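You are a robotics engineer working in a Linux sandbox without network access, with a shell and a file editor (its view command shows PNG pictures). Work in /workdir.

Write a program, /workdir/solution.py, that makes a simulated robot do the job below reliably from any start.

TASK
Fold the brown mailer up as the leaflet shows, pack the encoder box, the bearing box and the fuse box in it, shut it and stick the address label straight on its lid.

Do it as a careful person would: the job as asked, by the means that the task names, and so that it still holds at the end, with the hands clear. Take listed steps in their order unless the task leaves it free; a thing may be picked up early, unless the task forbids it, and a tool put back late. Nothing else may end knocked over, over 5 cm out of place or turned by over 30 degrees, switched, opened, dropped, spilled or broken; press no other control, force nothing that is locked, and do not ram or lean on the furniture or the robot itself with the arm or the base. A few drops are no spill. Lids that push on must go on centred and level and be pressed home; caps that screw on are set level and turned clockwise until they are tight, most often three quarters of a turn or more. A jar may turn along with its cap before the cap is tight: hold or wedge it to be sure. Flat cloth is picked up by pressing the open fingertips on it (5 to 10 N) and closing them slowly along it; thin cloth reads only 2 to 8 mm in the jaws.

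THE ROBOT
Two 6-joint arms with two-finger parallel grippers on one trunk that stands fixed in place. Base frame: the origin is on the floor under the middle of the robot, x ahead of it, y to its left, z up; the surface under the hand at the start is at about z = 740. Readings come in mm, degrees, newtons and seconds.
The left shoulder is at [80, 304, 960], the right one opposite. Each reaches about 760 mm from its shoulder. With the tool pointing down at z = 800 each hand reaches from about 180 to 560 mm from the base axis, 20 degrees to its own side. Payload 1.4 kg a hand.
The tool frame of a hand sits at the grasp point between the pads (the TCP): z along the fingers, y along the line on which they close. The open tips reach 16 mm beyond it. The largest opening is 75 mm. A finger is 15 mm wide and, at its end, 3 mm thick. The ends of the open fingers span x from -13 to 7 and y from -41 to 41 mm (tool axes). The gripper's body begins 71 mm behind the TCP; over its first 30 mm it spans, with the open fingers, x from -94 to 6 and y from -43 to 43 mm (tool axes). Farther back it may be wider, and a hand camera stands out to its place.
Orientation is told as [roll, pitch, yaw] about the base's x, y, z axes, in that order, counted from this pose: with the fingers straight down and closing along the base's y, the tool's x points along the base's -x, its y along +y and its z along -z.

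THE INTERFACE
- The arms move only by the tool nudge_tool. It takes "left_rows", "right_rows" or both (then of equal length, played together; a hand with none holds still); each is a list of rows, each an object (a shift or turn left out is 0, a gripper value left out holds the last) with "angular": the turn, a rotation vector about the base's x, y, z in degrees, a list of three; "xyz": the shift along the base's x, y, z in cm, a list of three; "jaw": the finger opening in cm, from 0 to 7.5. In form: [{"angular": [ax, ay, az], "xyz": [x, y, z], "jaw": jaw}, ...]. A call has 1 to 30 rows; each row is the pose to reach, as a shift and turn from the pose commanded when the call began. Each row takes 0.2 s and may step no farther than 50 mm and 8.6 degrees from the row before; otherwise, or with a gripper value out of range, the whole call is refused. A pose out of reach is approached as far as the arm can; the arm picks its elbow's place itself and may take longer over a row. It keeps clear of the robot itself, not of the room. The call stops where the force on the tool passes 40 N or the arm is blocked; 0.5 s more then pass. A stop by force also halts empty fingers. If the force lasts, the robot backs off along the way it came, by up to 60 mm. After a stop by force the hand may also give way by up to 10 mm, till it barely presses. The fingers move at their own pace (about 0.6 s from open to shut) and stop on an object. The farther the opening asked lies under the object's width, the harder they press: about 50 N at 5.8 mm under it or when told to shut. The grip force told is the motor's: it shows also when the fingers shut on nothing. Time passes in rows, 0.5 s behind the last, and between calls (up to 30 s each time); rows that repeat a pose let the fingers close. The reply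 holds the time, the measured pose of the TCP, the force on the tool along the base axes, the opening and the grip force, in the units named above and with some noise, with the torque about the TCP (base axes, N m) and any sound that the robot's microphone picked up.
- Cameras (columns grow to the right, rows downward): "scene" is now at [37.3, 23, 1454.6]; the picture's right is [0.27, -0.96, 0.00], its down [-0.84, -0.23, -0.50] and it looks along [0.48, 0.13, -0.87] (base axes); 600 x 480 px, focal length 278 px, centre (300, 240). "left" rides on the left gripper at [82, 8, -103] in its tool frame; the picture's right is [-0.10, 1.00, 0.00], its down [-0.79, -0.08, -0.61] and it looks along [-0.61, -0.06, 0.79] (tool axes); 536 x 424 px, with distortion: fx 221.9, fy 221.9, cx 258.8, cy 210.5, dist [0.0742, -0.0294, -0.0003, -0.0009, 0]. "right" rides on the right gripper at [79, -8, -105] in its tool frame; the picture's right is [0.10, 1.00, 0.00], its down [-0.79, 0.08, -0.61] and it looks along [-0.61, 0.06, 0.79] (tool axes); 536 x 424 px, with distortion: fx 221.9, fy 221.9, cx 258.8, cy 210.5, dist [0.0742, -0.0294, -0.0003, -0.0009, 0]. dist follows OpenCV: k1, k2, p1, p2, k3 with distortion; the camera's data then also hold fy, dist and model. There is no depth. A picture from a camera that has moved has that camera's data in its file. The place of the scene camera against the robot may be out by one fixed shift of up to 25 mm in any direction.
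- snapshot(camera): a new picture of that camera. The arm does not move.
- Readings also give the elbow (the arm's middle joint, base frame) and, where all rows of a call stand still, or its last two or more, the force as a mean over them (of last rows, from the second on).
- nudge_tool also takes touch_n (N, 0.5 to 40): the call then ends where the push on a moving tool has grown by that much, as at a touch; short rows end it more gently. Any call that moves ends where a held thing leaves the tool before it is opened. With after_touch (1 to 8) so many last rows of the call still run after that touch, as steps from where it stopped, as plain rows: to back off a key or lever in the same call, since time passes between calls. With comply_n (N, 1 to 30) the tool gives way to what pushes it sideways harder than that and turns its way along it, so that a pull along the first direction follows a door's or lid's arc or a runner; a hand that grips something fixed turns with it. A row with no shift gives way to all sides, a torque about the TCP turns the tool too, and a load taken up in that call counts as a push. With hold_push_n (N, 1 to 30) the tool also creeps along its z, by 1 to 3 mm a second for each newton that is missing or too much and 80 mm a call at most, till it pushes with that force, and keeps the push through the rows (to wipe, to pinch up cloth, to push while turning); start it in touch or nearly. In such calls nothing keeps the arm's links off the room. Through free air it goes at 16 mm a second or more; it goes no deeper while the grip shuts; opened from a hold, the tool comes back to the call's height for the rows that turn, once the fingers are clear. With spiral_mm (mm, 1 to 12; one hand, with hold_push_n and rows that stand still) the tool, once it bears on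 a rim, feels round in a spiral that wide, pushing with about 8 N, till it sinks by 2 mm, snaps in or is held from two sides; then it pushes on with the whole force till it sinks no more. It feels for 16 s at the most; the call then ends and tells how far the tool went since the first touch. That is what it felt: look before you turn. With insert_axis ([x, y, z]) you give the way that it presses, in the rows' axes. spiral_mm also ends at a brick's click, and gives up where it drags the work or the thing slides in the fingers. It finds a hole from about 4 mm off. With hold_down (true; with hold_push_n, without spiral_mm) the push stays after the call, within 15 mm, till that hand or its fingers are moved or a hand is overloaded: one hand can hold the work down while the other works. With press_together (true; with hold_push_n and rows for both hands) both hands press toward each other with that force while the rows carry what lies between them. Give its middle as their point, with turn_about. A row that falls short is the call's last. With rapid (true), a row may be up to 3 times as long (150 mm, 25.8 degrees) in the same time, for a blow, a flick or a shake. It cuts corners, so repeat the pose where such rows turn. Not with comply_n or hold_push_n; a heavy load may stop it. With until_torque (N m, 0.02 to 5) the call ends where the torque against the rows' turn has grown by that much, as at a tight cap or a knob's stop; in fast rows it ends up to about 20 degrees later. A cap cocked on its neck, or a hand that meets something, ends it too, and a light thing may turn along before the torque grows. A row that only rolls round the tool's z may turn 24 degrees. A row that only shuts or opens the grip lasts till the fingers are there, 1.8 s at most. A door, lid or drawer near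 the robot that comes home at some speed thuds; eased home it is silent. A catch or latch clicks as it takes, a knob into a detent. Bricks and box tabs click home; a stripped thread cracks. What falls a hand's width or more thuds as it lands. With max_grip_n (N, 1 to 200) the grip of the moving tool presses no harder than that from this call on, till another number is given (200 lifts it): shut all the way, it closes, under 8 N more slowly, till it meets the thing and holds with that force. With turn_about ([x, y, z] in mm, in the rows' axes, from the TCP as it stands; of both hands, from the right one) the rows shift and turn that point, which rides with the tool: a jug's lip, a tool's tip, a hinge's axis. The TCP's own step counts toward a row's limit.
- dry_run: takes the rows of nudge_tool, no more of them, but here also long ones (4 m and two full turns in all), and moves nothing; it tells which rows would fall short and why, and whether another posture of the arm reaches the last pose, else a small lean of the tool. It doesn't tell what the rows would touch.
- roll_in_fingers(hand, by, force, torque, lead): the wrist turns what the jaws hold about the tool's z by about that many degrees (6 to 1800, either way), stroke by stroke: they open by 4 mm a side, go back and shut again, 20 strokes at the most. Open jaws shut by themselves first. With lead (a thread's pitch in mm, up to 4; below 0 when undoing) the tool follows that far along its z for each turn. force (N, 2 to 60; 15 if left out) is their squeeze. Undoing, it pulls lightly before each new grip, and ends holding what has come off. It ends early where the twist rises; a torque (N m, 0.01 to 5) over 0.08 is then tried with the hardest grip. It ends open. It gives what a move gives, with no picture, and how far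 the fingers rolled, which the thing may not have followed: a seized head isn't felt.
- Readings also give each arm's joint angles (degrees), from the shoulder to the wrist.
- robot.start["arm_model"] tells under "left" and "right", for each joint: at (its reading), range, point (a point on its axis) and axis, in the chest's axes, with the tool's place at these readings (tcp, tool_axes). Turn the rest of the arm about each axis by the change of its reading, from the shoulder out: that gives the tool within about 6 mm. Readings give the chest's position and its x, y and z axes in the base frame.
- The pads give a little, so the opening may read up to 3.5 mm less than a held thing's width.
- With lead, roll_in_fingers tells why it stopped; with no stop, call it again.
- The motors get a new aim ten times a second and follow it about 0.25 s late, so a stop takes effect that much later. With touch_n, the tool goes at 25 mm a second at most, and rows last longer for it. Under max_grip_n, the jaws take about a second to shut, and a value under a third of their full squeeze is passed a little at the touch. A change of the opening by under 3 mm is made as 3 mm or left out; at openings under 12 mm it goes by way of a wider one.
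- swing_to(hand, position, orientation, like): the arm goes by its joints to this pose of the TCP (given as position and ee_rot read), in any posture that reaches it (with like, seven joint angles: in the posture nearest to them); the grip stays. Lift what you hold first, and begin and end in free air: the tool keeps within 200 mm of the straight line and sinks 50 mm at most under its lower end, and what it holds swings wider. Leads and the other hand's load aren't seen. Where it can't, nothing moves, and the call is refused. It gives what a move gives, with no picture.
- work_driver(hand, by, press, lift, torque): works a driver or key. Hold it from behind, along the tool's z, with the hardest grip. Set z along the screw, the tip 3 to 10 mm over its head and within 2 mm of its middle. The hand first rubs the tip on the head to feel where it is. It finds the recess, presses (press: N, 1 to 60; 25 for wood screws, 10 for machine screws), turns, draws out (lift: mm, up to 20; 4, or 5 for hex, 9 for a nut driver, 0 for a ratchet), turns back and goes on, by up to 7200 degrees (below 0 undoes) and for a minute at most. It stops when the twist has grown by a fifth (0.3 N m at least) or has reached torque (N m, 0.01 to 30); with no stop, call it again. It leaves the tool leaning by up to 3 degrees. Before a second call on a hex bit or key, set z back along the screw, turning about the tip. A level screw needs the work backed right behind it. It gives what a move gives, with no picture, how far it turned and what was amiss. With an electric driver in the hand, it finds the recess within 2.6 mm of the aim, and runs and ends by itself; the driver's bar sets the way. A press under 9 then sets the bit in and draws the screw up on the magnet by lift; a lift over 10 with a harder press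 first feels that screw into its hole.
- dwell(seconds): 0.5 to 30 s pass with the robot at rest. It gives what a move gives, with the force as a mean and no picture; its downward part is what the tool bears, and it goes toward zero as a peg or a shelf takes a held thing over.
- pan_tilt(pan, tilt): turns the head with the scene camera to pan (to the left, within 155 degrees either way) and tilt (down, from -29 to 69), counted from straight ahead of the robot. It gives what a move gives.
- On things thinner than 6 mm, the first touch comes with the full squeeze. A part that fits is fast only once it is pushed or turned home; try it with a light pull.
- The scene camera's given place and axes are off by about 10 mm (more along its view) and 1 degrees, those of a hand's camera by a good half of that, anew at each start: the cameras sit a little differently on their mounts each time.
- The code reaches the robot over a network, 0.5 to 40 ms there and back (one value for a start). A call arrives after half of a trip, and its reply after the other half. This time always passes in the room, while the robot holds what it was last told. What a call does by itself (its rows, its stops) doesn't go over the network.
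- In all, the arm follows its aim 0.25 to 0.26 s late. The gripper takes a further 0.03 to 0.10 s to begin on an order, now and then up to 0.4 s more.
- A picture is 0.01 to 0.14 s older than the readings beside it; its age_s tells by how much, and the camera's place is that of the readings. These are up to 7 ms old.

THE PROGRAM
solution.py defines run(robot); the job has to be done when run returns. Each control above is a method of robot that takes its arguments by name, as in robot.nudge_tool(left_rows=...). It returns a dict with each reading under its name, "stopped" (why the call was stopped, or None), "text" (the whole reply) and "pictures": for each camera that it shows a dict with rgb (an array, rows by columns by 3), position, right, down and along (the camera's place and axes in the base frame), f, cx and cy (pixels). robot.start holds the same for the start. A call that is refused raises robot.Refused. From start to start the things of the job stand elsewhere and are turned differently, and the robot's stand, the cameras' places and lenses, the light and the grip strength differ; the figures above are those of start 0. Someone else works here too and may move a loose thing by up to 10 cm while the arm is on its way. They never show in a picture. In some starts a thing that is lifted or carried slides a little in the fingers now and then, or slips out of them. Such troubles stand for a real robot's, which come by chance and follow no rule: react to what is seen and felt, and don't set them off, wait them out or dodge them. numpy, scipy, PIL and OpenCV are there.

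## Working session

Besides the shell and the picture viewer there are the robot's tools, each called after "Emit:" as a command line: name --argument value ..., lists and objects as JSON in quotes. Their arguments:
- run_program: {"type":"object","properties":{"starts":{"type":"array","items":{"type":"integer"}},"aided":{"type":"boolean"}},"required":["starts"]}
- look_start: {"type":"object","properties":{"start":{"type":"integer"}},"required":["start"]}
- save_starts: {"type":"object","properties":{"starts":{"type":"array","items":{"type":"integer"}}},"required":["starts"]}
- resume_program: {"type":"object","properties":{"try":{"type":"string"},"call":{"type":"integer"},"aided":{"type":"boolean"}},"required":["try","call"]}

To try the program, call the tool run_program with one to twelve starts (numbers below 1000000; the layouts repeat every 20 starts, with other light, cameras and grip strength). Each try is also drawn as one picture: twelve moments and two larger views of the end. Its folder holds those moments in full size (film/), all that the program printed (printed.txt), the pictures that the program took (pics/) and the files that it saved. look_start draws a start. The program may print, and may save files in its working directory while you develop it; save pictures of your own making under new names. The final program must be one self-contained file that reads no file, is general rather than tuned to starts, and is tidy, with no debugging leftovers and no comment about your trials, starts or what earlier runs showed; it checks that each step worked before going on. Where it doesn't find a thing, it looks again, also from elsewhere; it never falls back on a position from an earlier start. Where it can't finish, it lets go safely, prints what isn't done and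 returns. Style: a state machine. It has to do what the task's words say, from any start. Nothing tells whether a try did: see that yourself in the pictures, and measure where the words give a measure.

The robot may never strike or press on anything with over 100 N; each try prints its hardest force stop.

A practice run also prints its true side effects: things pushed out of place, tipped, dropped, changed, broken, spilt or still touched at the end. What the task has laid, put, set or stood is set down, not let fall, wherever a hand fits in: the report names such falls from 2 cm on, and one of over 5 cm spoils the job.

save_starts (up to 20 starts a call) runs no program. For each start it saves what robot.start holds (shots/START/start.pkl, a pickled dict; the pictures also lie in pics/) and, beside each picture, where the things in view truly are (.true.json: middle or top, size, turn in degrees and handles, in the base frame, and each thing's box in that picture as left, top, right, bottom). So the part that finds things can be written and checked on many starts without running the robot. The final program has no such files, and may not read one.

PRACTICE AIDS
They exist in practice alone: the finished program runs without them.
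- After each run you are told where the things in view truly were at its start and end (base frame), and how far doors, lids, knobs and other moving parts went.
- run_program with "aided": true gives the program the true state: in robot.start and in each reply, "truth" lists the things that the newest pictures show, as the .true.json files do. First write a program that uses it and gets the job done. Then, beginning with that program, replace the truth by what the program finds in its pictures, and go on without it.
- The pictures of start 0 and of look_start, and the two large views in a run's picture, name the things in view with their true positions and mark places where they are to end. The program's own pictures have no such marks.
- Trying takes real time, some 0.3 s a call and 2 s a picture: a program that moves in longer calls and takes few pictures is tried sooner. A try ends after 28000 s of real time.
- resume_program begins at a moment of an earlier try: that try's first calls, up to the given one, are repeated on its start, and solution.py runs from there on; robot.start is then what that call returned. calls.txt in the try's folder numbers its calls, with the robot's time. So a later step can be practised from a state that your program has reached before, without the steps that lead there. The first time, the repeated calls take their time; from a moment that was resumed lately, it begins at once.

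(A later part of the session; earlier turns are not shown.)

```bash
cd /workdir && cat src/b_motion.py && cat expbase.py
```

```text
# -------------------------------------------------------------------- motion

PLAY = np.array([0.42, 0.6, 0.95, 1.27, 1.03, 0.82])     # degrees by which friction holds each joint back
PLAY_PER_LOAD = np.array([0.0, 0.1, 0.0, 0.0, 0.0, 0.0])
DROOP = np.array([0.0, -0.25, -0.08, 0.0, 0.0, 0.0])
STIFFNESS = np.array([80.0, 80, 80, 10, 10, 10])         # N m per radian
BACKLASH = np.array([0.18, 0.01, 0.0, 0.02, 0.06, 0.03])
FLEX = 0.07                                              # the links' give, as a share of the motors'
SAG = np.array([0.0, 0.06, 0.03, 0.35, 0.5, 0.1])        # degrees per N m of the arm's own weight
MASSES = np.array([1.5, 1.0, 0.45, 0.4, 0.75])
MOST_STRAIN = 80.0                                       # mm by which a command may lie beyond what the hand touches
ROW_MM, ROW_DEG, MAX_ROWS = 48.0, 8.3, 30

# What calibration finds for each arm: joint offsets, the shift and turn of its root, those of its camera.
USUAL_ERRORS = np.r_[np.zeros(10), -0.93, np.zeros(7)]
ERROR_SPREAD = np.r_[1, 0.4, 0.4, 4, 2, 4, 15, 8, 8, 0.25, 0.25, 0.25, 5, 5, 5, 0.5, 0.5, 0.5]


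class Step:
    """One row of a hand's path: true pose, opening (mm) and the force (N) to press with."""

    def __init__(self, pose, jaw=None, push=None):
        self.pose, self.jaw, self.push = pose, jaw, np.zeros(3) if push is None else push


class Arm:
    def __init__(self, side, reading):
        self.side = side
        self.link = Linkage(side)
        self.errors = USUAL_ERRORS.copy()
        self.read(reading)
        self.command = self.link.forward(self.q)
        self.mount = self.command.inv() * View(reading["pictures"][side]).pose
        self.cast = None
        self.heading = np.zeros(6)
        self.goal = self.pose
        self.jaw = self.width

    def read(self, reading):
        get = lambda name: reading[f"{self.side}_{name}"]
        self.q = self.link.inverse(Pose(get("position"), from_rpy(get("ee_rot"))))
        self.force = np.array(get("ft_force"))
        self.width = get("grip_width")
        self.squeeze = get("gripper_force")

    def weight(self, q):
        """The torque (N m) of the arm's own weight at each joint."""
        pose, points, axes = self.link.chain(q)
        centres = np.vstack([(points[1:5] + points[2:]) / 2, pose([-35, 0, -95])])
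        torques = np.cross((centres - points[:, None]) / 1000, -9.81 * Z) @ axes[..., None]
        return np.triu(torques[..., 0], -1) @ MASSES

    def root(self, errors):
        R = turn(errors[9:12])
        return Pose(self.link.root + errors[6:9] - R @ self.link.root, R)

    def tool(self, joints, errors):
        return self.root(errors) * self.link.forward(joints + errors[:6])

    def camera(self, joints, errors):
        return self.tool(joints, errors) * self.mount.nudged(errors[12:])

    @property
    def joints(self):
        """The joint readings with what the gears and links give way."""
        lead = self.link.inverse(self.command) - self.q
        return self.q + SAG * self.weight(self.q) - BACKLASH * np.clip(lead / PLAY, -1, 1) - FLEX * lead

    @property
    def pose(self):
        return self.tool(self.joints, self.errors)

    def joints_for(self, pose):
        q = self.link.inverse(self.root(self.errors).inv() * pose) - self.errors[:6]
        return q - SAG * self.weight(q)

    def margin(self, pose):
        """Degrees left to the nearest joint limit, for a pose or a stack of poses; below zero it is out of reach."""
        root = self.root(self.errors).inv()
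        q = self.link.inverse(Pose(root(pose.p), root.R @ pose.R)) - self.errors[:6]
        return np.minimum(q - JOINT_MIN, JOINT_MAX - q).min(-1)

    def solids(self):
        """The hand and the forearm as convex clouds of points."""
        pose, points = self.pose, self.link.chain(self.q)[1]
        cube = np.array([(x, y, z) for x in (-1, 1) for y in (-1, 1) for z in (-1, 1)]) * 42
        links = [np.vstack([a + cube, b + cube]) for a, b in zip(points[1:4], points[2:5])]
        return [pose(part) for part in hand_parts(self.width)] + links

    def commands(self, steps):
        """Poses to command so that the joints, held back by friction, follow the steps."""
        q, poses = self.q.copy(), []
        for step in steps:
            wanted = self.joints_for(step.pose)
            moving = np.abs(wanted - q) > 0.2
            self.heading = np.where(moving, np.sign(wanted - q), 0.7 * self.heading)
            q = np.where(moving, wanted, q)
            J = self.link.jacobian(wanted)
            torque = J.T @ step.push
            torque /= max(1, 1000 * np.linalg.norm(J @ (torque / STIFFNESS)) / MOST_STRAIN)
            play = PLAY + PLAY_PER_LOAD * np.abs(torque - self.weight(wanted))
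            aim = wanted + DROOP + self.heading * BACKLASH + (1 + FLEX) * (self.heading * play + np.degrees(torque / STIFFNESS))
            poses.append(self.link.forward(np.clip(aim, JOINT_MIN + 0.5, JOINT_MAX - 0.5)))
        return poses


def line(start, end, mm=40.0, deg=7.0, jaw=None, push=None):
    """Steps along a straight line."""
    d = end.minus(start)
    n = int(max(1, np.ceil(np.linalg.norm(d[:3]) / mm), np.ceil(np.linalg.norm(d[3:]) / deg)))
    return [Step(start.nudged(d * (i + 1) / n), jaw, push) for i in range(n)]


class Route:
    """The shortest way for a hand between two poses that keeps off the obstacles, by way of some trial poses."""

    MARGIN = 20.0

    def __init__(self, arm, start, end, width, end_width, obstacles):
        self.arm, self.obstacles = arm, obstacles
        self.ends = [(pose, w, min(self.gap(pose, w), self.MARGIN)) for pose, w in ((start, width), (end, end_width))]
        nodes = [start, end] + [pose for pose in self.trials(start, end) if self.gap(pose, max(width, end_width)) > 5]
        places, axes = np.array([n.p for n in nodes]), np.array([n.R for n in nodes])
        angles = np.degrees(np.arccos(np.clip((np.einsum("aij,bij->ab", axes, axes) - 1) / 2, -1, 1)))
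        cost = np.hypot(np.linalg.norm(places - places[:, None], axis=-1), 4 * angles) + 30
        known = set()
        while True:
            before, path = dijkstra(cost, indices=0, return_predecessors=True)[1], [1]
            while path[0]:
                path.insert(0, before[path[0]])
            fresh = set(zip(path, path[1:])) - known
            if not fresh or len(known) > 400:
                break
            for a, b in fresh:
                cost[a, b] += self.penalty(nodes[a], nodes[b], end_width if a else max(width, end_width * (b == 1)))
            known |= fresh
        self.poses = [nodes[i] for i in path]

    def trials(self, start, end):
        chance = np.random.default_rng(0)
        poses = [pose.shifted(way * far) for pose in (start, end) for way in (Z, -pose.R[:, 2]) for far in (45, 100, 170)]
        for _ in range(60):
            pose = start.toward(end, chance.uniform())
            pose.p += chance.normal(0, 90, 3)
            pose.p[2] = chance.uniform(830, 1030)
            poses.append(pose.nudged(np.r_[0, 0, 0, chance.normal(0, 10, 3)]))
        return poses

    def gap(self, pose, width):
        """The least room around the hand and forearm; a joint near its limit counts as little room."""
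        points, radii = self.obstacles[:, :3], self.obstacles[:, 3]
        joints = self.arm.link.chain(self.arm.link.inverse(pose))[1]
        links = np.minimum(segment_gap(joints[2], joints[3], points), segment_gap(joints[3], joints[4], points)) - 38
        lowest = pose(np.vstack(hand_parts(width)))[:, 2].min() - TABLE - CARD
        return min((np.minimum(hand_gap(pose, width, points), links) - radii).min(), lowest,
                   trunk_gap(pose(BULK)) + self.MARGIN, 5 * self.arm.margin(pose) + self.MARGIN)

    def penalty(self, a, b, width):
        for step in line(a, b, 20, 8)[::-1]:
            wanted = min([self.MARGIN] + [room + 0.2 * np.linalg.norm(step.pose.p - pose.p) for pose, _, room in self.ends])
            lack = wanted - 2 - self.gap(step.pose, width)
            if lack > 0:
                return 2000 + 100 * max(lack, *(wanted - self.gap(s.pose, width) for s in line(a, b, 45, 15)))
        return 0


class Rig:
    """Both arms, moved by true poses."""

    def __init__(self, robot):
        self.robot = robot
        self.arms = {side: Arm(side, robot.start) for side in SIDES}
        self.left, self.right = self.arms["left"], self.arms["right"]
        self.reply = robot.start
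        self.mailer, self.clutter = None, np.zeros((0, 3))

    def take(self, reply):
        self.reply = reply
        for arm in self.arms.values():
            arm.read(reply)

    def play(self, paths, settle=0, **options):
        """Runs {arm: steps} together, the shorter path waiting at its end, then rests for some rows."""
        count = max(len(steps) for steps in paths.values()) + settle
        tracks = {}
        for arm, steps in paths.items():
            aims = list(zip(arm.commands(steps), (step.jaw for step in steps)))
            tracks[arm] = [(arm.command, None)] + aims + aims[-1:] * (count - len(steps))
            arm.goal = steps[-1].pose
        rows = []
        for i in range(count):
            gaps = [track[i + 1][0].minus(track[i][0]) for track in tracks.values()]
            parts = int(max(max(np.linalg.norm(g[:3]) / ROW_MM, np.linalg.norm(g[3:]) / ROW_DEG) for g in gaps)) + 1
            for k in range(1, parts + 1):
                rows.append({arm: (track[i][0].toward(track[i + 1][0], k / parts), track[i + 1][1])
                             for arm, track in tracks.items()})
        while rows:
            done = self.send(rows[:MAX_ROWS], options)
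            if not done:
                return False
            rows = self.bridge(rows[done:])
        return True

    def bridge(self, rows):
        """The rows, led in from where the hands are commanded now."""
        if not rows:
            return rows
        gaps = [pose.minus(arm.command) for arm, (pose, _) in rows[0].items()]
        parts = int(max(max(np.linalg.norm(g[:3]) / ROW_MM, np.linalg.norm(g[3:]) / ROW_DEG) for g in gaps)) + 1
        return [{arm: (arm.command.toward(pose, k / parts), None) for arm, (pose, _) in rows[0].items()}
                for k in range(1, parts)] + rows

    def send(self, rows, options):
        """One call; returns how many rows are done, or 0 if it was stopped by anything but a giving grip."""
        arguments = dict(options)
        for arm in rows[0]:
            sent = arguments[f"{arm.side}_rows"] = []
            for row in rows:
                pose, jaw = row[arm]
                d = pose.minus(arm.command)
                sent.append({"xyz": (d[:3] / 10).tolist(), "angular": d[3:].tolist()})
                if jaw is not None:
                    sent[-1]["jaw"] = jaw / 10
                    arm.jaw = jaw
        self.take(self.robot.nudge_tool(**arguments))
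        stop = self.reply["stopped"] or ""
        whole = not stop and "short" not in self.reply["text"]
        gave = re.search(r"row (\d+).*left the tool", stop)
        for arm in self.arms.values() if stop else rows[0]:
            arm.command = rows[-1][arm][0] if whole else arm.link.forward(arm.q)
            if not whole and not gave:
                arm.goal = arm.pose
        if not whole:
            print("call cut short:", self.reply["stopped"], [t for t in self.reply["text"].split("\n") if "short" in t])
        return len(rows) if whole else max(int(gave.group(1)) - 1, 1) if gave else 0

    def resync(self, arm):
        """After a stop the robot sets its own command: finds it again by rocking the joints in free air."""
        middle, misses = arm.link.inverse(arm.command), []
        for sway in (-2.5, 2.5):
            aim = middle + sway * np.array([0.5, -0.8, 1, -1, 1, 1])
            halfway = arm.command.toward(arm.link.forward(aim), 0.5)
            self.send([{arm: (pose, None)} for pose in [halfway] + [arm.link.forward(aim)] * 3], {})
            misses.append(arm.q + DROOP - aim)
        arm.command = arm.link.forward(aim + np.mean(misses, 0))
        arm.goal = arm.pose

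    def go(self, arm, pose, settle=0, **how):
        return self.play({arm: line(arm.goal, pose, **how)}, settle)

    def obstacles(self, arm):
        """Points that a hand must keep off, each with a radius."""
        other = self.left if arm is self.right else self.right
        joints = other.link.chain(other.q)[1]
        links = np.vstack([np.linspace(a, b, 6) for a, b in zip(joints[1:4], joints[2:5])])
        clouds = [(self.mailer.skin(), CARD / 2), (self.clutter, 5), (other.pose(hand_cloud(other.width)), 8), (links, 50)]
        return np.vstack([np.c_[cloud, np.full(len(cloud), radius)] for cloud, radius in clouds])

    def reach(self, arm, pose, jaw=None):
        """Through free air to a pose."""
        ways = Route(arm, arm.goal, pose, arm.width, arm.width if jaw is None else jaw, self.obstacles(arm)).poses
        steps = line(*ways[:2]) if len(ways) > 2 else []
        for a, b in list(zip(ways, ways[1:]))[len(ways) > 2:]:
            steps += [Step(a, jaw)] + line(a, b, jaw=jaw)
        return self.play({arm: steps})

    def look(self, arm):
        """A picture from a hand's camera, placed by the calibration, with the arms masked out."""
        view = View(self.robot.snapshot(camera=arm.side)["pictures"][arm.side], arm.cast)
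        view.pose, view.joints = arm.camera(arm.joints, arm.errors), arm.joints
        for other in self.arms.values():
            for solid in other.solids()[:3 if other is arm else None]:
                view.hide(solid, 5)
        return view
import inspect
def quick_cal(rig,blank):
    park={a:Pose([330,-a.link.sign*330,930],from_rpy([0,-10,0])) for a in rig.arms.values()}
    rig.play({a:line(a.goal,park[a]) for a in park}); S=[]
    for a in park:
        s=-a.link.sign
        for yaw,tx,ty,d in ((0,0,0,290),(-45,0,-25,230),(-100,15,0,290),(-90,-30,-15,200),(-20,-35,0,230),(30,0,-15,260),(0,-10,10,190)):
            R=turn([tx*s,ty,0])@turn(Z*s*yaw)@FINGERS_DOWN
            cam=blank.pose([0,30,0])-R@unit([-.3,0,.95])*d; P=Pose(cam-R@[82,0,-103],R)
            P.p[2]=max(P.p[2],815)
            while a.margin(P)<4: P=Pose(P.p+unit(a.link.root-P.p)*[3,3,0],turn(np.cross(P.R[:,2],unit((P.p-a.link.root)*[1,1,0])))@P.R)
            rig.go(a,P,settle=2); v=rig.look(a); v.doubt=np.array([12.]*3+[4.]*3); S.append(Sighting(a,v,blank))
        rig.go(a,park[a],settle=0)
        a.cast=float(np.median([x.view.cast for x in S if x.arm is a]))
    print([x.agreeing for x in S])
    B,e=calibrate(list(park),[x for x in S if x.agreeing>70],blank); print('cal',B.place,e)
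    for a in park: print(a.errors)
    return B
def to_truth(rig,B,M):
    G=M*B.pose.inv()
    for a in rig.arms.values():
        T=G*a.root(a.errors); a.errors[9:12]=rotvec(T.R); a.errors[6:9]=T(a.link.root)-a.link.root; a.goal=a.pose
def resume(robot):
    n,obj=restore(robot); robot=Counting(robot,n); rig=obj[0]; rig.robot=robot; rig.take(robot.start); rig.soft=0
    for a in rig.arms.values():
        if not hasattr(a,'heading'): a.heading=np.zeros(6)
    if not hasattr(rig,'clutter'): rig.clutter=np.zeros((0,3))
    now(rig)
    return (robot,)+tuple(obj)
PARK=lambda a:Pose([330,-a.link.sign*330,930],from_rpy([0,-10,0]))
TRUE={('wall',-1):'front wall',('wall',1):'back wall','lid':'lid','tuck':'tuck flap'}
for s_,n_ in((-1,'left'),(1,'right')): TRUE.update({('outer',s_):n_+' outer wall',('top',s_):n_+' wall top',('inner',s_):n_+' inner wall',('ear',s_,-1):n_+' front ear',('ear',s_,1):n_+' back ear',('wing',s_):n_+' lid wing'})
def now(rig,snap=False):
    o=rig.robot.snapshot(camera='scene') if snap else rig.robot.last
    t=truth(o); A=getattr(rig,'A',np.zeros(len(PANELS))).copy(); P=getattr(rig,'P',None)
    if 'brown mailer' in t: m=t['brown mailer']; P=[m['centre'][0],m['centre'][1],m['yaw']]; rig.tilt=m['tilt']
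    for n,k in TRUE.items():
        if k in t: A[INDEX[n]]=t[k]['now']
    rig.A,rig.P=A,P; rig.mailer=Mailer(P,A); return rig.mailer
def state(rig,only=False):
    m=now(rig); old=getattr(rig,'shown',np.zeros(len(PANELS))); rig.shown=np.where((np.abs(m.angles-old)>.9)|(not only),m.angles,old)
    return f'M{np.round(m.place)} '+(f't{rig.tilt:.0f} ' if getattr(rig,'tilt',0)>.9 else '')+' '.join(f'{SHORT[k]}={m[n]:.0f}' for n,k in TRUE.items() if (abs(m[n]-old[INDEX[n]])>.9 if only else abs(m[n])>.6))
_play=Rig.play
def _shown(self,paths,settle=0,**k):
    fs=[f for f in inspect.stack(0)[1:5] if f.function not in('play','go')]; tag=fs[0].function
    for a,st in paths.items():
        m=min(a.margin(s.pose) for s in st)
        if m<1: print('OUT OF REACH',tag,a.side,round(m,1),st[-1].pose.p,[a.joints_for(s.pose) for s in st if a.margin(s.pose)==m][0])
        if m<-5: raise SystemExit
    ok=_play(self,paths,settle,**k); M=now(self).pose
    if tag not in QUIET or not ok:
        print(f'[{self.robot.n}] {tag}: '+''.join(f'{a.side[0]}{M.inv()(a.pose(TIP))} e{a.pose.minus(a.goal)[:3]@M.R} w{a.width:.0f} ' for a in paths)+state(self,True)+(''.join(f' |{a.side[0]} '+touching(self.mailer,a.pose,a.width,skip=a not in paths) for a in self.arms.values()) if TOUCH else ''))
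    if not ok and not self.soft: raise SystemExit
    return ok
QUIET={'reach','rise'}; TOUCH=[]
Rig.play=_shown
def done(rig,name,*extra,snap=True):
    now(rig,snap); print('##',name,state(rig)); save((rig,)+extra,rig,name)
def park(rig,*arms):
    for a in arms or rig.arms.values(): rig.reach(a,PARK(a))
def run(robot):
    try: main(robot)
    except SystemExit: print('aborted')
DEEP=cv2.distanceTransform((PANEL_MAP>=0).astype('u1'),cv2.DIST_L2,5)/2
def depth(p): i=np.clip((np.asarray(p)[...,:2]+300)*2,0,1199).astype(int); return DEEP[i[...,1],i[...,0]]
def upright(arm,p,lean=10,back=8):
    R=turn(X*lean*arm.link.sign)@turn(-Y*back)@FINGERS_DOWN; return Pose(p-R@TIP,R)
def drag(rig,m,to,N=7):
    T=flat_pose(to[0],to[1],743,to[2]); d=T.minus(m.pose); n=int(max(abs(d[5])/5,np.linalg.norm(d[:3])/14))+1
    way=[m.pose.nudged(d*k/n) for k in range(n+1)]
    g=np.array([(u,v,0) for u in range(-230,231,10) for v in range(-110,271,10)],float); g=g[depth(g)>16]
    mid=way[n//2]; c=mid([0,25,0]); pts={}
    for a in (rig.left,rig.right):
        want=c+Y*-a.link.sign*125; want[0]=np.clip(want[0],385,430)
        pts[a]=g[np.argmin(np.linalg.norm(mid(g)-want,axis=1))]
    tr={a:[upright(a,w(pts[a])) for w in way] for a in pts}
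    rig.play({a:line(a.goal,t[0].shifted(Z*70),jaw=0) for a,t in tr.items()})
    rig.play({a:line(a.goal,t[0].shifted(Z*12))+line(t[0].shifted(Z*12),t[0].shifted(-Z*2),mm=6)+[Step(t[0].shifted(-Z*2),push=-Z*N)] for a,t in tr.items()},settle=1)
    rig.play({a:[Step(q.shifted(-Z*2),push=-Z*N+unit(q.p-p.p)*N*.5) for p,q in zip(t,t[1:])] for a,t in tr.items()},settle=1)
    rig.play({a:[Step(a.pose,push=-Z*N)]*2+[Step(a.pose)]+line(a.pose,a.pose.shifted(Z*70)) for a in tr})
BOXES={'encoder box':(85,52),'bearing box':(75,48),'fuse box':(65,42)}
def above(arm,p,yaw,lean=0):
    az=np.degrees(np.arctan2(*(p-arm.link.root)[1::-1])); yaw=az+wrap(yaw-az,180)
    R=turn(Z*yaw)@FINGERS_DOWN; P=Pose(p-R@TIP,R); way=unit((p-arm.link.root)*[1,1,0])
    for t in range(0,41,2):
        Rt=turn(np.cross(way,Z)*t)@R; P=Pose(p-Rt@TIP,Rt)
        if min(arm.margin(P),arm.margin(P.shifted(Z*60)))>3: break
    return P
def pick(rig,arm,name):
    t=truth(rig.robot.snapshot(camera='scene'))[name]; P=above(arm,np.array([*t['centre'][:2],743.]),t['yaw'])
    rig.play({arm:line(arm.goal,P.shifted(Z*60),jaw=75)+line(P.shifted(Z*60),P,mm=15)},settle=1)
    rig.play({arm:[Step(P,jaw=BOXES[name][1]+6)]*2}); rig.play({arm:[Step(P,jaw=0)]},settle=4,max_grip_n=15); print('picked',name,arm.width,arm.squeeze)
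    rig.go(arm,P.shifted(Z*60),mm=20); return P
def put(rig,arm,P):
    rig.play({arm:line(arm.goal,P.shifted(Z*50))+line(P.shifted(Z*50),P.shifted(-Z*2),mm=12)},settle=1)
    rig.play({arm:[Step(P,jaw=min(75,arm.width+15))]*2+line(P,P.shifted(Z*60),mm=20)},max_grip_n=200)
def tab(rig,s):
    m=now(rig); a=[m[(k,s)] for k in('outer','top','inner')]; p=m.pose.inv()(m.frame(('inner',s))([s*239.4,0,-1.5]))
    return f'ang{np.array(a)} end u{abs(p[0]):.1f} z{p[2]:.1f}'
_g=np.array([(u,v,-1.5) for u in np.arange(-243,244,5.) for v in np.arange(-119,276,5.)]); _o=PANEL_MAP[((_g[:,1]+300)*2).astype(int),((_g[:,0]+300)*2).astype(int)]
FINE,FINE_PANEL=np.vstack([_g[_o>=0],RIM]),np.r_[_o[_o>=0],RIM_PANEL]
def touching(m,pose,w,lim=2,skip=0):
    q=pose.inv()(m.locate(FINE,FINE_PANEL)); out=[]
    for nm,h in zip(('f-','f+','body','wrist','cam'),hand_faces(round(w))):
        if skip and nm[0]=='f': continue
        d=(q@h[:,:3].T+h[:,3]).max(1)-1.5
        for i in np.unique(FINE_PANEL[d<lim]):
            k=np.nonzero(FINE_PANEL==i)[0]; k=k[d[k].argmin()]
            out.append(f"{nm}:{SHORT[TRUE[PANELS[i].name]] if i else 'floor'}{d[k]:.0f}@{q[k].round().astype(int).tolist()}".replace(' ',''))
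    return ' '.join(out)
```

```bash
cd /workdir && cat src/a_geom.py src/c_camera.py src/d_mailer.py
```

```text
import copy
import functools
import re

import cv2
import numpy as np
from scipy.sparse.csgraph import dijkstra
from scipy.spatial import ConvexHull
from scipy.spatial.transform import Rotation

X, Y, Z = np.eye(3)
SIDES = ("left", "right")


# ------------------------------------------------------------------ geometry

def unit(v):
    v = np.asarray(v, float)
    return v / np.linalg.norm(v, axis=-1, keepdims=True)


def turn(rotvec):
    """Matrix of a rotation vector in degrees."""
    return cv2.Rodrigues(np.radians(np.asarray(rotvec, float)))[0]


def rotvec(R):
    return Rotation.from_matrix(R).as_rotvec(degrees=True)


def wrap(deg, period=360.0):
    return (deg + period / 2) % period - period / 2


def cosd(deg):
    return np.cos(np.radians(deg))


def sind(deg):
    return np.sin(np.radians(deg))


class Pose:
    """A rigid frame: origin p (mm) and axes R (columns)."""

    def __init__(self, p=(0, 0, 0), R=np.eye(3)):
        self.p = np.array(p, float)
        self.R = np.array(R, float)

    def __mul__(self, other):
        return Pose(self.p + self.R @ other.p, self.R @ other.R)

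    def __call__(self, points):
        return np.asarray(points, float) @ self.R.T + self.p

    def inv(self):
        return Pose(-self.R.T @ self.p, self.R.T)

    def shifted(self, shift):
        return Pose(self.p + shift, self.R)

    def nudged(self, six):
        return Pose(self.p + six[:3], turn(six[3:6]) @ self.R)

    def minus(self, other):
        return np.r_[self.p - other.p, rotvec(self.R @ other.R.T)]

    def toward(self, other, share):
        return self.nudged(other.minus(self) * share)

    @property
    def yaw(self):
        return np.degrees(np.arctan2(self.R[1, 0], self.R[0, 0]))


def flat_pose(x, y, z, yaw):
    return Pose((x, y, z), turn(Z * yaw))


FINGERS_DOWN = np.diag([-1.0, 1.0, -1.0])


def from_rpy(rpy):
    return Rotation.from_euler("xyz", rpy, degrees=True).as_matrix() @ FINGERS_DOWN


def tool_axes(along, camera_side):
    """Tool axes with the fingers along one direction and the camera toward another."""
    z = unit(along)
    y = unit(np.cross(z, camera_side))
    return np.column_stack([np.cross(y, z), y, z])


# ---------------------------------------------------------------- kinematics

JOINT_MIN = np.array([-148, -88, 15, -88, 2, -118.0])
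JOINT_MAX = np.array([173, 118, 175, 88, 178, 118.0])
UPPER_ARM, FOREARM, WRIST = 264.0, np.array([245.0, 0, 60]), 74.0
WRIST_TO_TCP = np.array([44.0, 0, 166.3])
TOOL_AT_ZERO = np.array([[0, 0, 1], [0, 1, 0], [-1, 0, 0.0]])


class Linkage:
    """One arm's kinematics; joint angles in degrees as the robot reads them."""

    def __init__(self, side):
        self.sign = 1 if side == "right" else -1
        self.root = np.array([60.0, -300.0 * self.sign, 960.0])

    def chain(self, q):
        """The tool's pose, and a point and the axis of each joint."""
        s = self.sign
        R1 = turn(Z * s * q[0])
        R2 = R1 @ turn(Y * q[1])
        R3 = R2 @ turn(Y * (q[2] - 90))
        R4 = R3 @ turn(Y * q[3])
        R5 = R4 @ turn(Z * s * (90 - q[4]))
        R = R5 @ turn(X * s * q[5]) @ TOOL_AT_ZERO
        shoulder = self.root + 20 * R1[:, 0]
        elbow = shoulder + UPPER_ARM * R2[:, 2]
        bend = elbow + R3 @ FOREARM
        wrist = bend + WRIST * R4[:, 0]
        points = np.array([self.root, shoulder, elbow, bend, wrist, wrist])
        axes = np.array([s * Z, R1[:, 1], R1[:, 1], R1[:, 1], -s * R4[:, 2], s * R5[:, 0]])
        return Pose(wrist + R @ WRIST_TO_TCP, R), points, axes

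    def forward(self, q):
        return self.chain(q)[0]

    def inverse(self, pose):
        """Joint angles for a pose, or a stack of poses; beyond reach the elbow's angle comes out under its limit."""
        x, y, up = np.moveaxis(pose.p - pose.R @ WRIST_TO_TCP - self.root, -1, 0)
        azimuth = np.degrees(np.arctan2(y, x))
        along, across = pose.R[..., 2], pose.R[..., 0]
        ahead = lambda v: v[..., 0] * cosd(azimuth) + v[..., 1] * sind(azimuth)
        aside = lambda v: v[..., 1] * cosd(azimuth) - v[..., 0] * sind(azimuth)
        swing = np.degrees(np.arcsin(np.clip(aside(along), -1, 1)))
        pitch = wrap(np.degrees(np.arctan2(-along[..., 2], ahead(along))) - 90) + 90
        out = np.hypot(x, y) - 20 - WRIST * cosd(pitch)
        up = up + WRIST * sind(pitch)
        fore = np.linalg.norm(FOREARM)
        c = (out ** 2 + up ** 2 - UPPER_ARM ** 2 - fore ** 2) / (2 * UPPER_ARM * fore)
        bend = np.arccos(np.clip(c, -1, 1))
        q2 = np.degrees(np.arctan2(out, up) - np.arctan2(fore * np.sin(bend), UPPER_ARM + fore * np.cos(bend)))
        q3 = np.degrees(bend + np.arctan2(FOREARM[2], FOREARM[0]))
        forward = ahead(across) * cosd(pitch) - across[..., 2] * sind(pitch)
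        upward = ahead(across) * sind(pitch) + across[..., 2] * cosd(pitch)
        roll = np.degrees(np.arctan2(aside(across) * cosd(swing) - forward * sind(swing), -upward))
        s = self.sign
        return np.stack([s * azimuth, q2, q3 - 100 * np.maximum(c - 1, 0), pitch - q2 - q3 + 90, 90 - s * swing, s * roll], -1)

    def jacobian(self, q):
        """Metres of the TCP per radian of each joint."""
        pose, points, axes = self.chain(q)
        return np.cross(axes, (pose.p - points) / 1000).T


def hand_parts(width):
    """The hand as convex clouds of points in its tool's axes: two fingers, body, wrist and camera."""
    block = lambda xs, ys, zs: np.array([(x, y, z) for x in xs for y in ys for z in zs], float)
    finger = np.vstack([block((-9, 7), (0, 3), (16,)), block((-32, 7), (0, 6), (-14,)), block((-75, 7), (0, 25), (-53, -70))])
    return [(finger + Y * width / 2) * [1, s, 1] for s in (-1, 1)] + [
        block((-94, -44, 8), (-55, 0, 55), (-60, -101)), block((-80, -8), (-36, 36), (-101, -200)),
        block((60, 110), (-30, 30), (-90, -135))]


@functools.cache
def hand_faces(width):
    """The planes that bound each of the hand's parts."""
    return [np.unique(ConvexHull(part).equations.round(3), axis=0) for part in hand_parts(width)]


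def hand_gap(pose, width, points):
    """How far each point lies from the hand, at the least."""
    local = (points - pose.p) @ pose.R
    return np.min([(local @ faces[:, :3].T + faces[:, 3]).max(1) for faces in hand_faces(round(width))], 0)


def segment_gap(a, b, points):
    along = np.clip((points - a) @ (b - a) / ((b - a) @ (b - a)), 0, 1)
    return np.linalg.norm(points - a - along[:, None] * (b - a), axis=1)


def hand_cloud(width):
    """Points all over the hand."""
    parts = hand_parts(width)
    return np.vstack([((part[:, None] + part) / 2)[np.triu_indices(len(part))] for part in parts])


BULK = np.vstack(hand_parts(60)[2:])
BULK_LEVEL = np.where(np.arange(len(BULK)) >= len(BULK) - len(hand_parts(60)[-1]), 855, 900)


def trunk_gap(bulk):
    """How far a hand, given by its BULK points along the last axis but one, keeps off the robot's own shelf."""
    x, z = bulk[..., 0], bulk[..., 2]
    return np.minimum(np.maximum(x - 165, z - BULK_LEVEL), x - 70).min(-1)

# ------------------------------------------------------------------- cameras

CARD_WARMTH = 0.28      # by how much log(red / blue) of the card exceeds the table's


def colour_cast(warmth, light):
    """The table's warmth in a picture that shows both the table and the card."""
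    counts = np.histogram(warmth[light > np.percentile(light, 55)], np.arange(-0.3, 0.9, 0.01))[0]
    counts = np.convolve(counts, [1, 2, 3, 2, 1], "same").astype(float)
    shift = round(CARD_WARMTH * 100)
    return (counts[:-shift] * counts[shift:]).argmax() * 0.01 - 0.295


class View:
    """A picture with its lens and the pose of its camera."""

    def __init__(self, picture, cast=None):
        self.rgb = np.asarray(picture["rgb"])
        u, _, v = np.linalg.svd(np.column_stack([picture["right"], picture["down"], picture["along"]]))
        self.pose = Pose(picture["position"], u @ v)
        self.f = np.array([picture["f"], picture.get("fy", picture["f"])], float)
        self.c = np.array([picture["cx"], picture["cy"]], float)
        self.dist = np.array(picture.get("dist", np.zeros(5)), float)
        self.soft = cv2.GaussianBlur(self.rgb.astype(np.float32), (0, 0), 0.8) + 1
        self.light = self.soft.mean(-1)
        self.warmth = np.log(self.soft[..., 0] / self.soft[..., 2])
        self.cast = float(colour_cast(self.warmth, self.light) if cast is None else cast)
        self.tint = (self.warmth - self.cast) / CARD_WARMTH         # 0 on the table, 1 on the card
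        self.brown = self.soft[..., 0] - self.soft[..., 2] * float(np.exp(self.cast))
        self.shade = self.light / np.percentile(self.light, 85)
        self.open = np.ones_like(self.light)
        self.doubt = np.array([1.2] * 3 + [0.2] * 3)                # of the camera's pose: mm and degrees

    def hide(self, cloud, margin):
        """Marks the part of the picture that a convex thing covers."""
        ahead = (cloud - self.pose.p) @ self.pose.R[:, 2] > 5
        if ahead.sum() >= 3:
            hull = cv2.convexHull(np.clip(self.project(cloud[ahead]), -3000, 3000).astype(np.int32))
            cv2.fillConvexPoly(self.open, hull, 0)
            cv2.polylines(self.open, [hull], True, 0, 2 * margin)

    def card(self):
        """At half size: 1 where the picture shows card, -1 where it shows something else, 0 where it cannot tell."""
        vote = np.clip(3 * self.tint - 1.5, -1, 1) * np.clip(self.shade * 6 - 0.8, 0, 1) * self.open
        vote[self.tint > 3.2] = 0
        return vote[::2, ::2]

    def at(self, pose):
        other = copy.copy(self)
        other.pose = pose
        return other

    def project(self, points):
        local = (np.asarray(points, float) - self.pose.p) @ self.pose.R
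        depth = np.maximum(local[..., 2], 1.0)
        x, y = local[..., 0] / depth, local[..., 1] / depth
        r2 = np.minimum(x * x + y * y, 2.6)
        k1, k2, p1, p2, k3 = self.dist
        gain = 1 + r2 * (k1 + r2 * (k2 + r2 * k3))
        return np.stack([x * gain + 2 * p1 * x * y + p2 * (r2 + 2 * x * x),
                         y * gain + p1 * (r2 + 2 * y * y) + 2 * p2 * x * y], -1) * self.f + self.c

    def rays(self, pixels):
        pixels = np.asarray(pixels, float)
        lens = np.array([[self.f[0], 0, self.c[0]], [0, self.f[1], self.c[1]], [0, 0, 1]])
        flat = cv2.undistortPointsIter(pixels.reshape(-1, 1, 2), lens, self.dist, None, None, (3, 30, 1e-6))
        flat = flat.reshape(pixels.shape)
        return np.concatenate([flat, np.ones_like(flat[..., :1])], -1) @ self.pose.R.T

    def on_level(self, pixels, z):
        rays = self.rays(pixels)
        return self.pose.p + rays * (z - self.pose.p[2]) / rays[..., 2:]

    def inside(self, pixels, border=3):
        height, width = self.light.shape
        return ((pixels >= border) & (pixels < [width - border, height - border])).all(-1)

    def sees(self, points, pixels):
        local = (points - self.pose.p) @ self.pose.R
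        return self.inside(pixels) & (local[..., 2] > 0.55 * np.linalg.norm(local, axis=-1))


def sample(image, pixels, outside=np.nan):
    pixels = np.asarray(pixels, np.float32)
    grid = pixels if pixels.ndim == 3 else pixels[None]
    values = cv2.remap(image, grid[..., 0], grid[..., 1], cv2.INTER_LINEAR, borderValue=(outside,) * 4)
    return values if pixels.ndim == 3 else values[0]



# ---------------------------------------------------------------- the mailer
# Its frame lies in the middle of its floor's upper face: x along its length, y toward the lid.
# Panels are drawn where they lie in the flat blank; -1 names its left side and +1 its right.

TABLE, CARD = 740.0, 3.0
HALF_DEPTH, HALF_LENGTH, WALL = 46.5, 88.2, 73.0
EAR_HINGE, WING_HINGE, INNER_HINGE, INNER_END = 85.0, 77.0, 168.1, 239.5
LID_HINGE, TUCK_HINGE = 119.4, 209.1
EAR = [(85, 49.7), (123, 49.7), (126.7, 53.5), (126.7, 102), (101.5, 116.5), (85, 117.7)]
WING = [(77, 122), (90, 124), (105, 130), (120, 140), (133, 153), (140.7, 161), (140.7, 180.5), (77, 202.5)]


class Panel:
    def __init__(self, name, parent, hinge, out, outline):
        self.name, self.parent = name, parent
        self.hinge = np.array([*hinge, -CARD / 2])
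        self.out = np.array(out, float)
        self.outline = np.array(outline, float)
        if cv2.contourArea(self.outline.astype(np.float32), True) < 0:
            self.outline = self.outline[::-1]


def across(half):
    """An outline that is the same left and right."""
    return half + [(-x, y) for x, y in half[::-1]]


def side_panels(s):
    strip = lambda half: [(s * x, y) for x, y in half] + [(s * x, -y) for x, y in half[::-1]]
    return [
        Panel(("outer", s), "floor", (s * HALF_LENGTH, 0), s * X, strip([(88.2, 48), (161.5, 48)])),
        Panel(("top", s), ("outer", s), (s * 161.2, 0), s * X, strip([(161.2, 44), (168.1, 43.7)])),
        Panel(("inner", s), ("top", s), (s * INNER_HINGE, 0), s * X,
              strip([(168.1, 43.6), (239.4, 41.1), (239.4, 9), (243, 7)])),
        Panel(("ear", s, -1), ("wall", -1), (s * EAR_HINGE, 0), s * X, [(s * x, -y) for x, y in EAR]),
        Panel(("ear", s, 1), ("wall", 1), (s * EAR_HINGE, 0), s * X, [(s * x, y) for x, y in EAR]),
        Panel(("wing", s), "lid", (s * WING_HINGE, 0), s * X, [(s * x, y) for x, y in WING])]


PANELS = [
    Panel("floor", None, (0, 0), X, across([(88.2, -46.5), (88.2, 46.5)])),
    Panel(("wall", -1), "floor", (0, -HALF_DEPTH), -Y, across([(85, -46.5), (85, -119), (11, -119), (8, -111), (1, -108)])),
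    Panel(("wall", 1), "floor", (0, HALF_DEPTH), Y, across([(85, 46.5), (85, 119.4)])),
    Panel("lid", ("wall", 1), (0, LID_HINGE), Y, across([(77.4, 119.4), (77.4, 209.6)])),
    Panel("tuck", "lid", (0, TUCK_HINGE), Y, across([(72, 209.1), (71, 257), (69, 264), (64, 271), (57, 275)])),
] + side_panels(-1) + side_panels(1)
INDEX = {panel.name: i for i, panel in enumerate(PANELS)}


def rim_samples(spacing=4.0, phase=0.5):
    """Points on the panels' borders, the outward direction at each and the panel it belongs to."""
    points, outward, owner = [], [], []
    for i, panel in enumerate(PANELS):
        for a, b in zip(panel.outline, np.roll(panel.outline, -1, 0)):
            n = int(np.linalg.norm(b - a) / spacing) + (phase == 0)
            for k in range(n):
                points.append([*(a + (b - a) * (k + phase) / n), -CARD / 2])
                outward.append(unit([b[1] - a[1], a[0] - b[0], 0]))
                owner.append(i)
    return np.array(points), np.array(outward), np.array(owner)


def panel_map():
    """For each half millimetre of the flat blank, the panel there, or -1."""
    chart = np.full((1200, 1200), -1, np.int16)
    for i, panel in enumerate(PANELS):
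        cv2.fillPoly(chart, [np.round((panel.outline + 300) * 32).astype(np.int32)], i, shift=4)
    return chart


RIM, RIM_OUT, RIM_PANEL = rim_samples()
CORNERS, _, CORNER_PANEL = rim_samples(45.0, 0.0)
PANEL_MAP = panel_map()
GRID = np.argwhere(PANEL_MAP[::36, ::36] >= 0) * 36
SKIN = np.vstack([RIM[::3], np.c_[GRID[:, ::-1] / 2 - 300, np.full(len(GRID), -CARD / 2)]])
SKIN_PANEL = np.r_[RIM_PANEL[::3], PANEL_MAP[tuple(GRID.T)]]


class Mailer:
    """Where the mailer lies and how far each of its creases is bent."""

    def __init__(self, place, angles=None):
        self.place = np.array(place, float)
        self.angles = np.zeros(len(PANELS)) if angles is None else np.array(angles, float)
        self.pose = flat_pose(place[0], place[1], TABLE + CARD, place[2])
        self.frames = [self.pose]
        for panel, angle in zip(PANELS[1:], self.angles[1:]):
            R = turn(np.array([panel.out[1], -panel.out[0], 0]) * angle)
            self.frames.append(self.frames[INDEX[panel.parent]] * Pose(panel.hinge - R @ panel.hinge, R))
        self.origins = np.array([frame.p for frame in self.frames])
        self.axes = np.array([frame.R for frame in self.frames])

    def __getitem__(self, name):
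        return self.angles[INDEX[name]]

    def frame(self, name):
        return self.frames[INDEX[name]]

    def bent(self, changes):
        angles = self.angles.copy()
        for name, angle in changes.items():
            angles[INDEX[name]] = angle
        return Mailer(self.place, angles)

    def locate(self, points, owners):
        return self.origins[owners] + np.einsum("nij,nj->ni", self.axes[owners], points)

    def skin(self):
        """Points all over what stands up from the table."""
        points = self.locate(SKIN, SKIN_PANEL)
        return points[points[:, 2] > TABLE + 2 * CARD]

    def changed(self, change):
        return Mailer(self.place + change[:3], self.angles + change[3:])

    def silhouette(self, view):
        """The pixels that it covers, at half size."""
        mask = np.zeros_like(view.light[::2, ::2], np.uint8)
        pixels = np.round(np.clip(view.project(self.locate(CORNERS, CORNER_PANEL)), -4000, 4000) * 8).astype(np.int32)
        for i in range(len(PANELS)):
            cv2.fillPoly(mask, [pixels[CORNER_PANEL == i]], 1, shift=4)
        return mask > 0

    def covers(self, eye, rays, faces=(0, -CARD)):
        """Which rays from the eye meet the card."""
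        start = np.einsum("pij,pi->pj", self.axes, eye - self.origins)[:, None]
        way = rays @ self.axes
        hit = np.zeros(len(rays), bool)
        for z in faces:
            reach = (z - start[..., 2]) / (way[..., 2] + 1e-9)
            cell = np.clip((start[..., :2] + way[..., :2] * reach[..., None] + 300) * 2 + 0.5, 0, 1199).astype(int)
            hit |= ((PANEL_MAP[cell[..., 1], cell[..., 0]] == np.arange(len(PANELS))[:, None]) & (reach > 0)).any(0)
        return hit


class Contour:
    """The points at which a view should see the card against something else."""

    def __init__(self, view, mailer):
        axes = mailer.axes[RIM_PANEL]
        eye = np.einsum("nij,ni->nj", axes, view.pose.p - mailer.origins[RIM_PANEL]) - RIM
        face = -np.sign(eye[:, 2] * (eye * RIM_OUT).sum(1))
        points = RIM + Z * face[:, None] * CARD / 2
        world = mailer.locate(points, RIM_PANEL)
        pixels = view.project(world)
        tangent = view.project(mailer.locate(points + np.cross(Z, RIM_OUT), RIM_PANEL)) - pixels
        normal = unit(np.c_[-tangent[:, 1], tangent[:, 0]] + 1e-9)
        inward = view.project(mailer.locate(points - 0.2 * RIM_OUT - Z * face[:, None] * 0.2, RIM_PANEL)) - pixels
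        normal *= -np.sign((normal * inward).sum(1, keepdims=True))
        keep = np.nonzero(view.sees(world, pixels) & (np.linalg.norm(tangent, axis=1) > 0.12))[0]
        for gap in (2.0, 5.0):
            if len(keep):
                keep = keep[~mailer.covers(view.pose.p, view.rays(pixels[keep] + gap * normal[keep]))]
        self.index, self.points, self.owners = keep, points[keep], RIM_PANEL[keep]
        self.pixels, self.normal = pixels[keep], normal[keep]
        self.weight = np.minimum(np.linalg.norm(tangent[keep], axis=1), 1) ** 0.5

    def select(self, chosen):
        for name, values in list(vars(self).items()):
            setattr(self, name, values[chosen])
        return self

    def match(self, view, reach):
        """Moves each pixel to the nearby border of the card's colour, and drops those that find none."""
        offsets = np.arange(-reach - 2, reach + 2.01, 0.5)
        strips = self.pixels[:, None] + self.normal[:, None] * offsets[:, None]
        brown, tint, shade, free = (sample(image, strips, 0) for image in (view.brown, view.tint, view.shade, view.open))
        step = brown[:, :-6] - brown[:, 6:]
        strength = np.clip(tint[:, :-8], 0, 1) - np.clip(tint[:, 8:], 0, 1)
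        strength[(np.minimum(free[:, 8:], free[:, :-8]) < 1) | (shade[:, 8:] < 0.3)] = 0
        best = (strength * (1 - 0.3 * (offsets[4:-4] / (reach + 1)) ** 2)).argmax(1)
        step = np.where(np.abs(np.arange(step.shape[1]) - 1 - best[:, None]) <= 4, step, 0)
        weight = np.maximum(step - 0.7 * step.max(1, keepdims=True), 0) + 1e-9
        self.pixels = self.pixels + self.normal * ((weight * offsets[3:-3]).sum(1) / weight.sum(1))[:, None]
        return self.select(strength[np.arange(len(best)), best] > 0.4)

    def misses(self, view, mailer):
        return ((view.project(mailer.locate(self.points, self.owners)) - self.pixels) * self.normal).sum(1)
```

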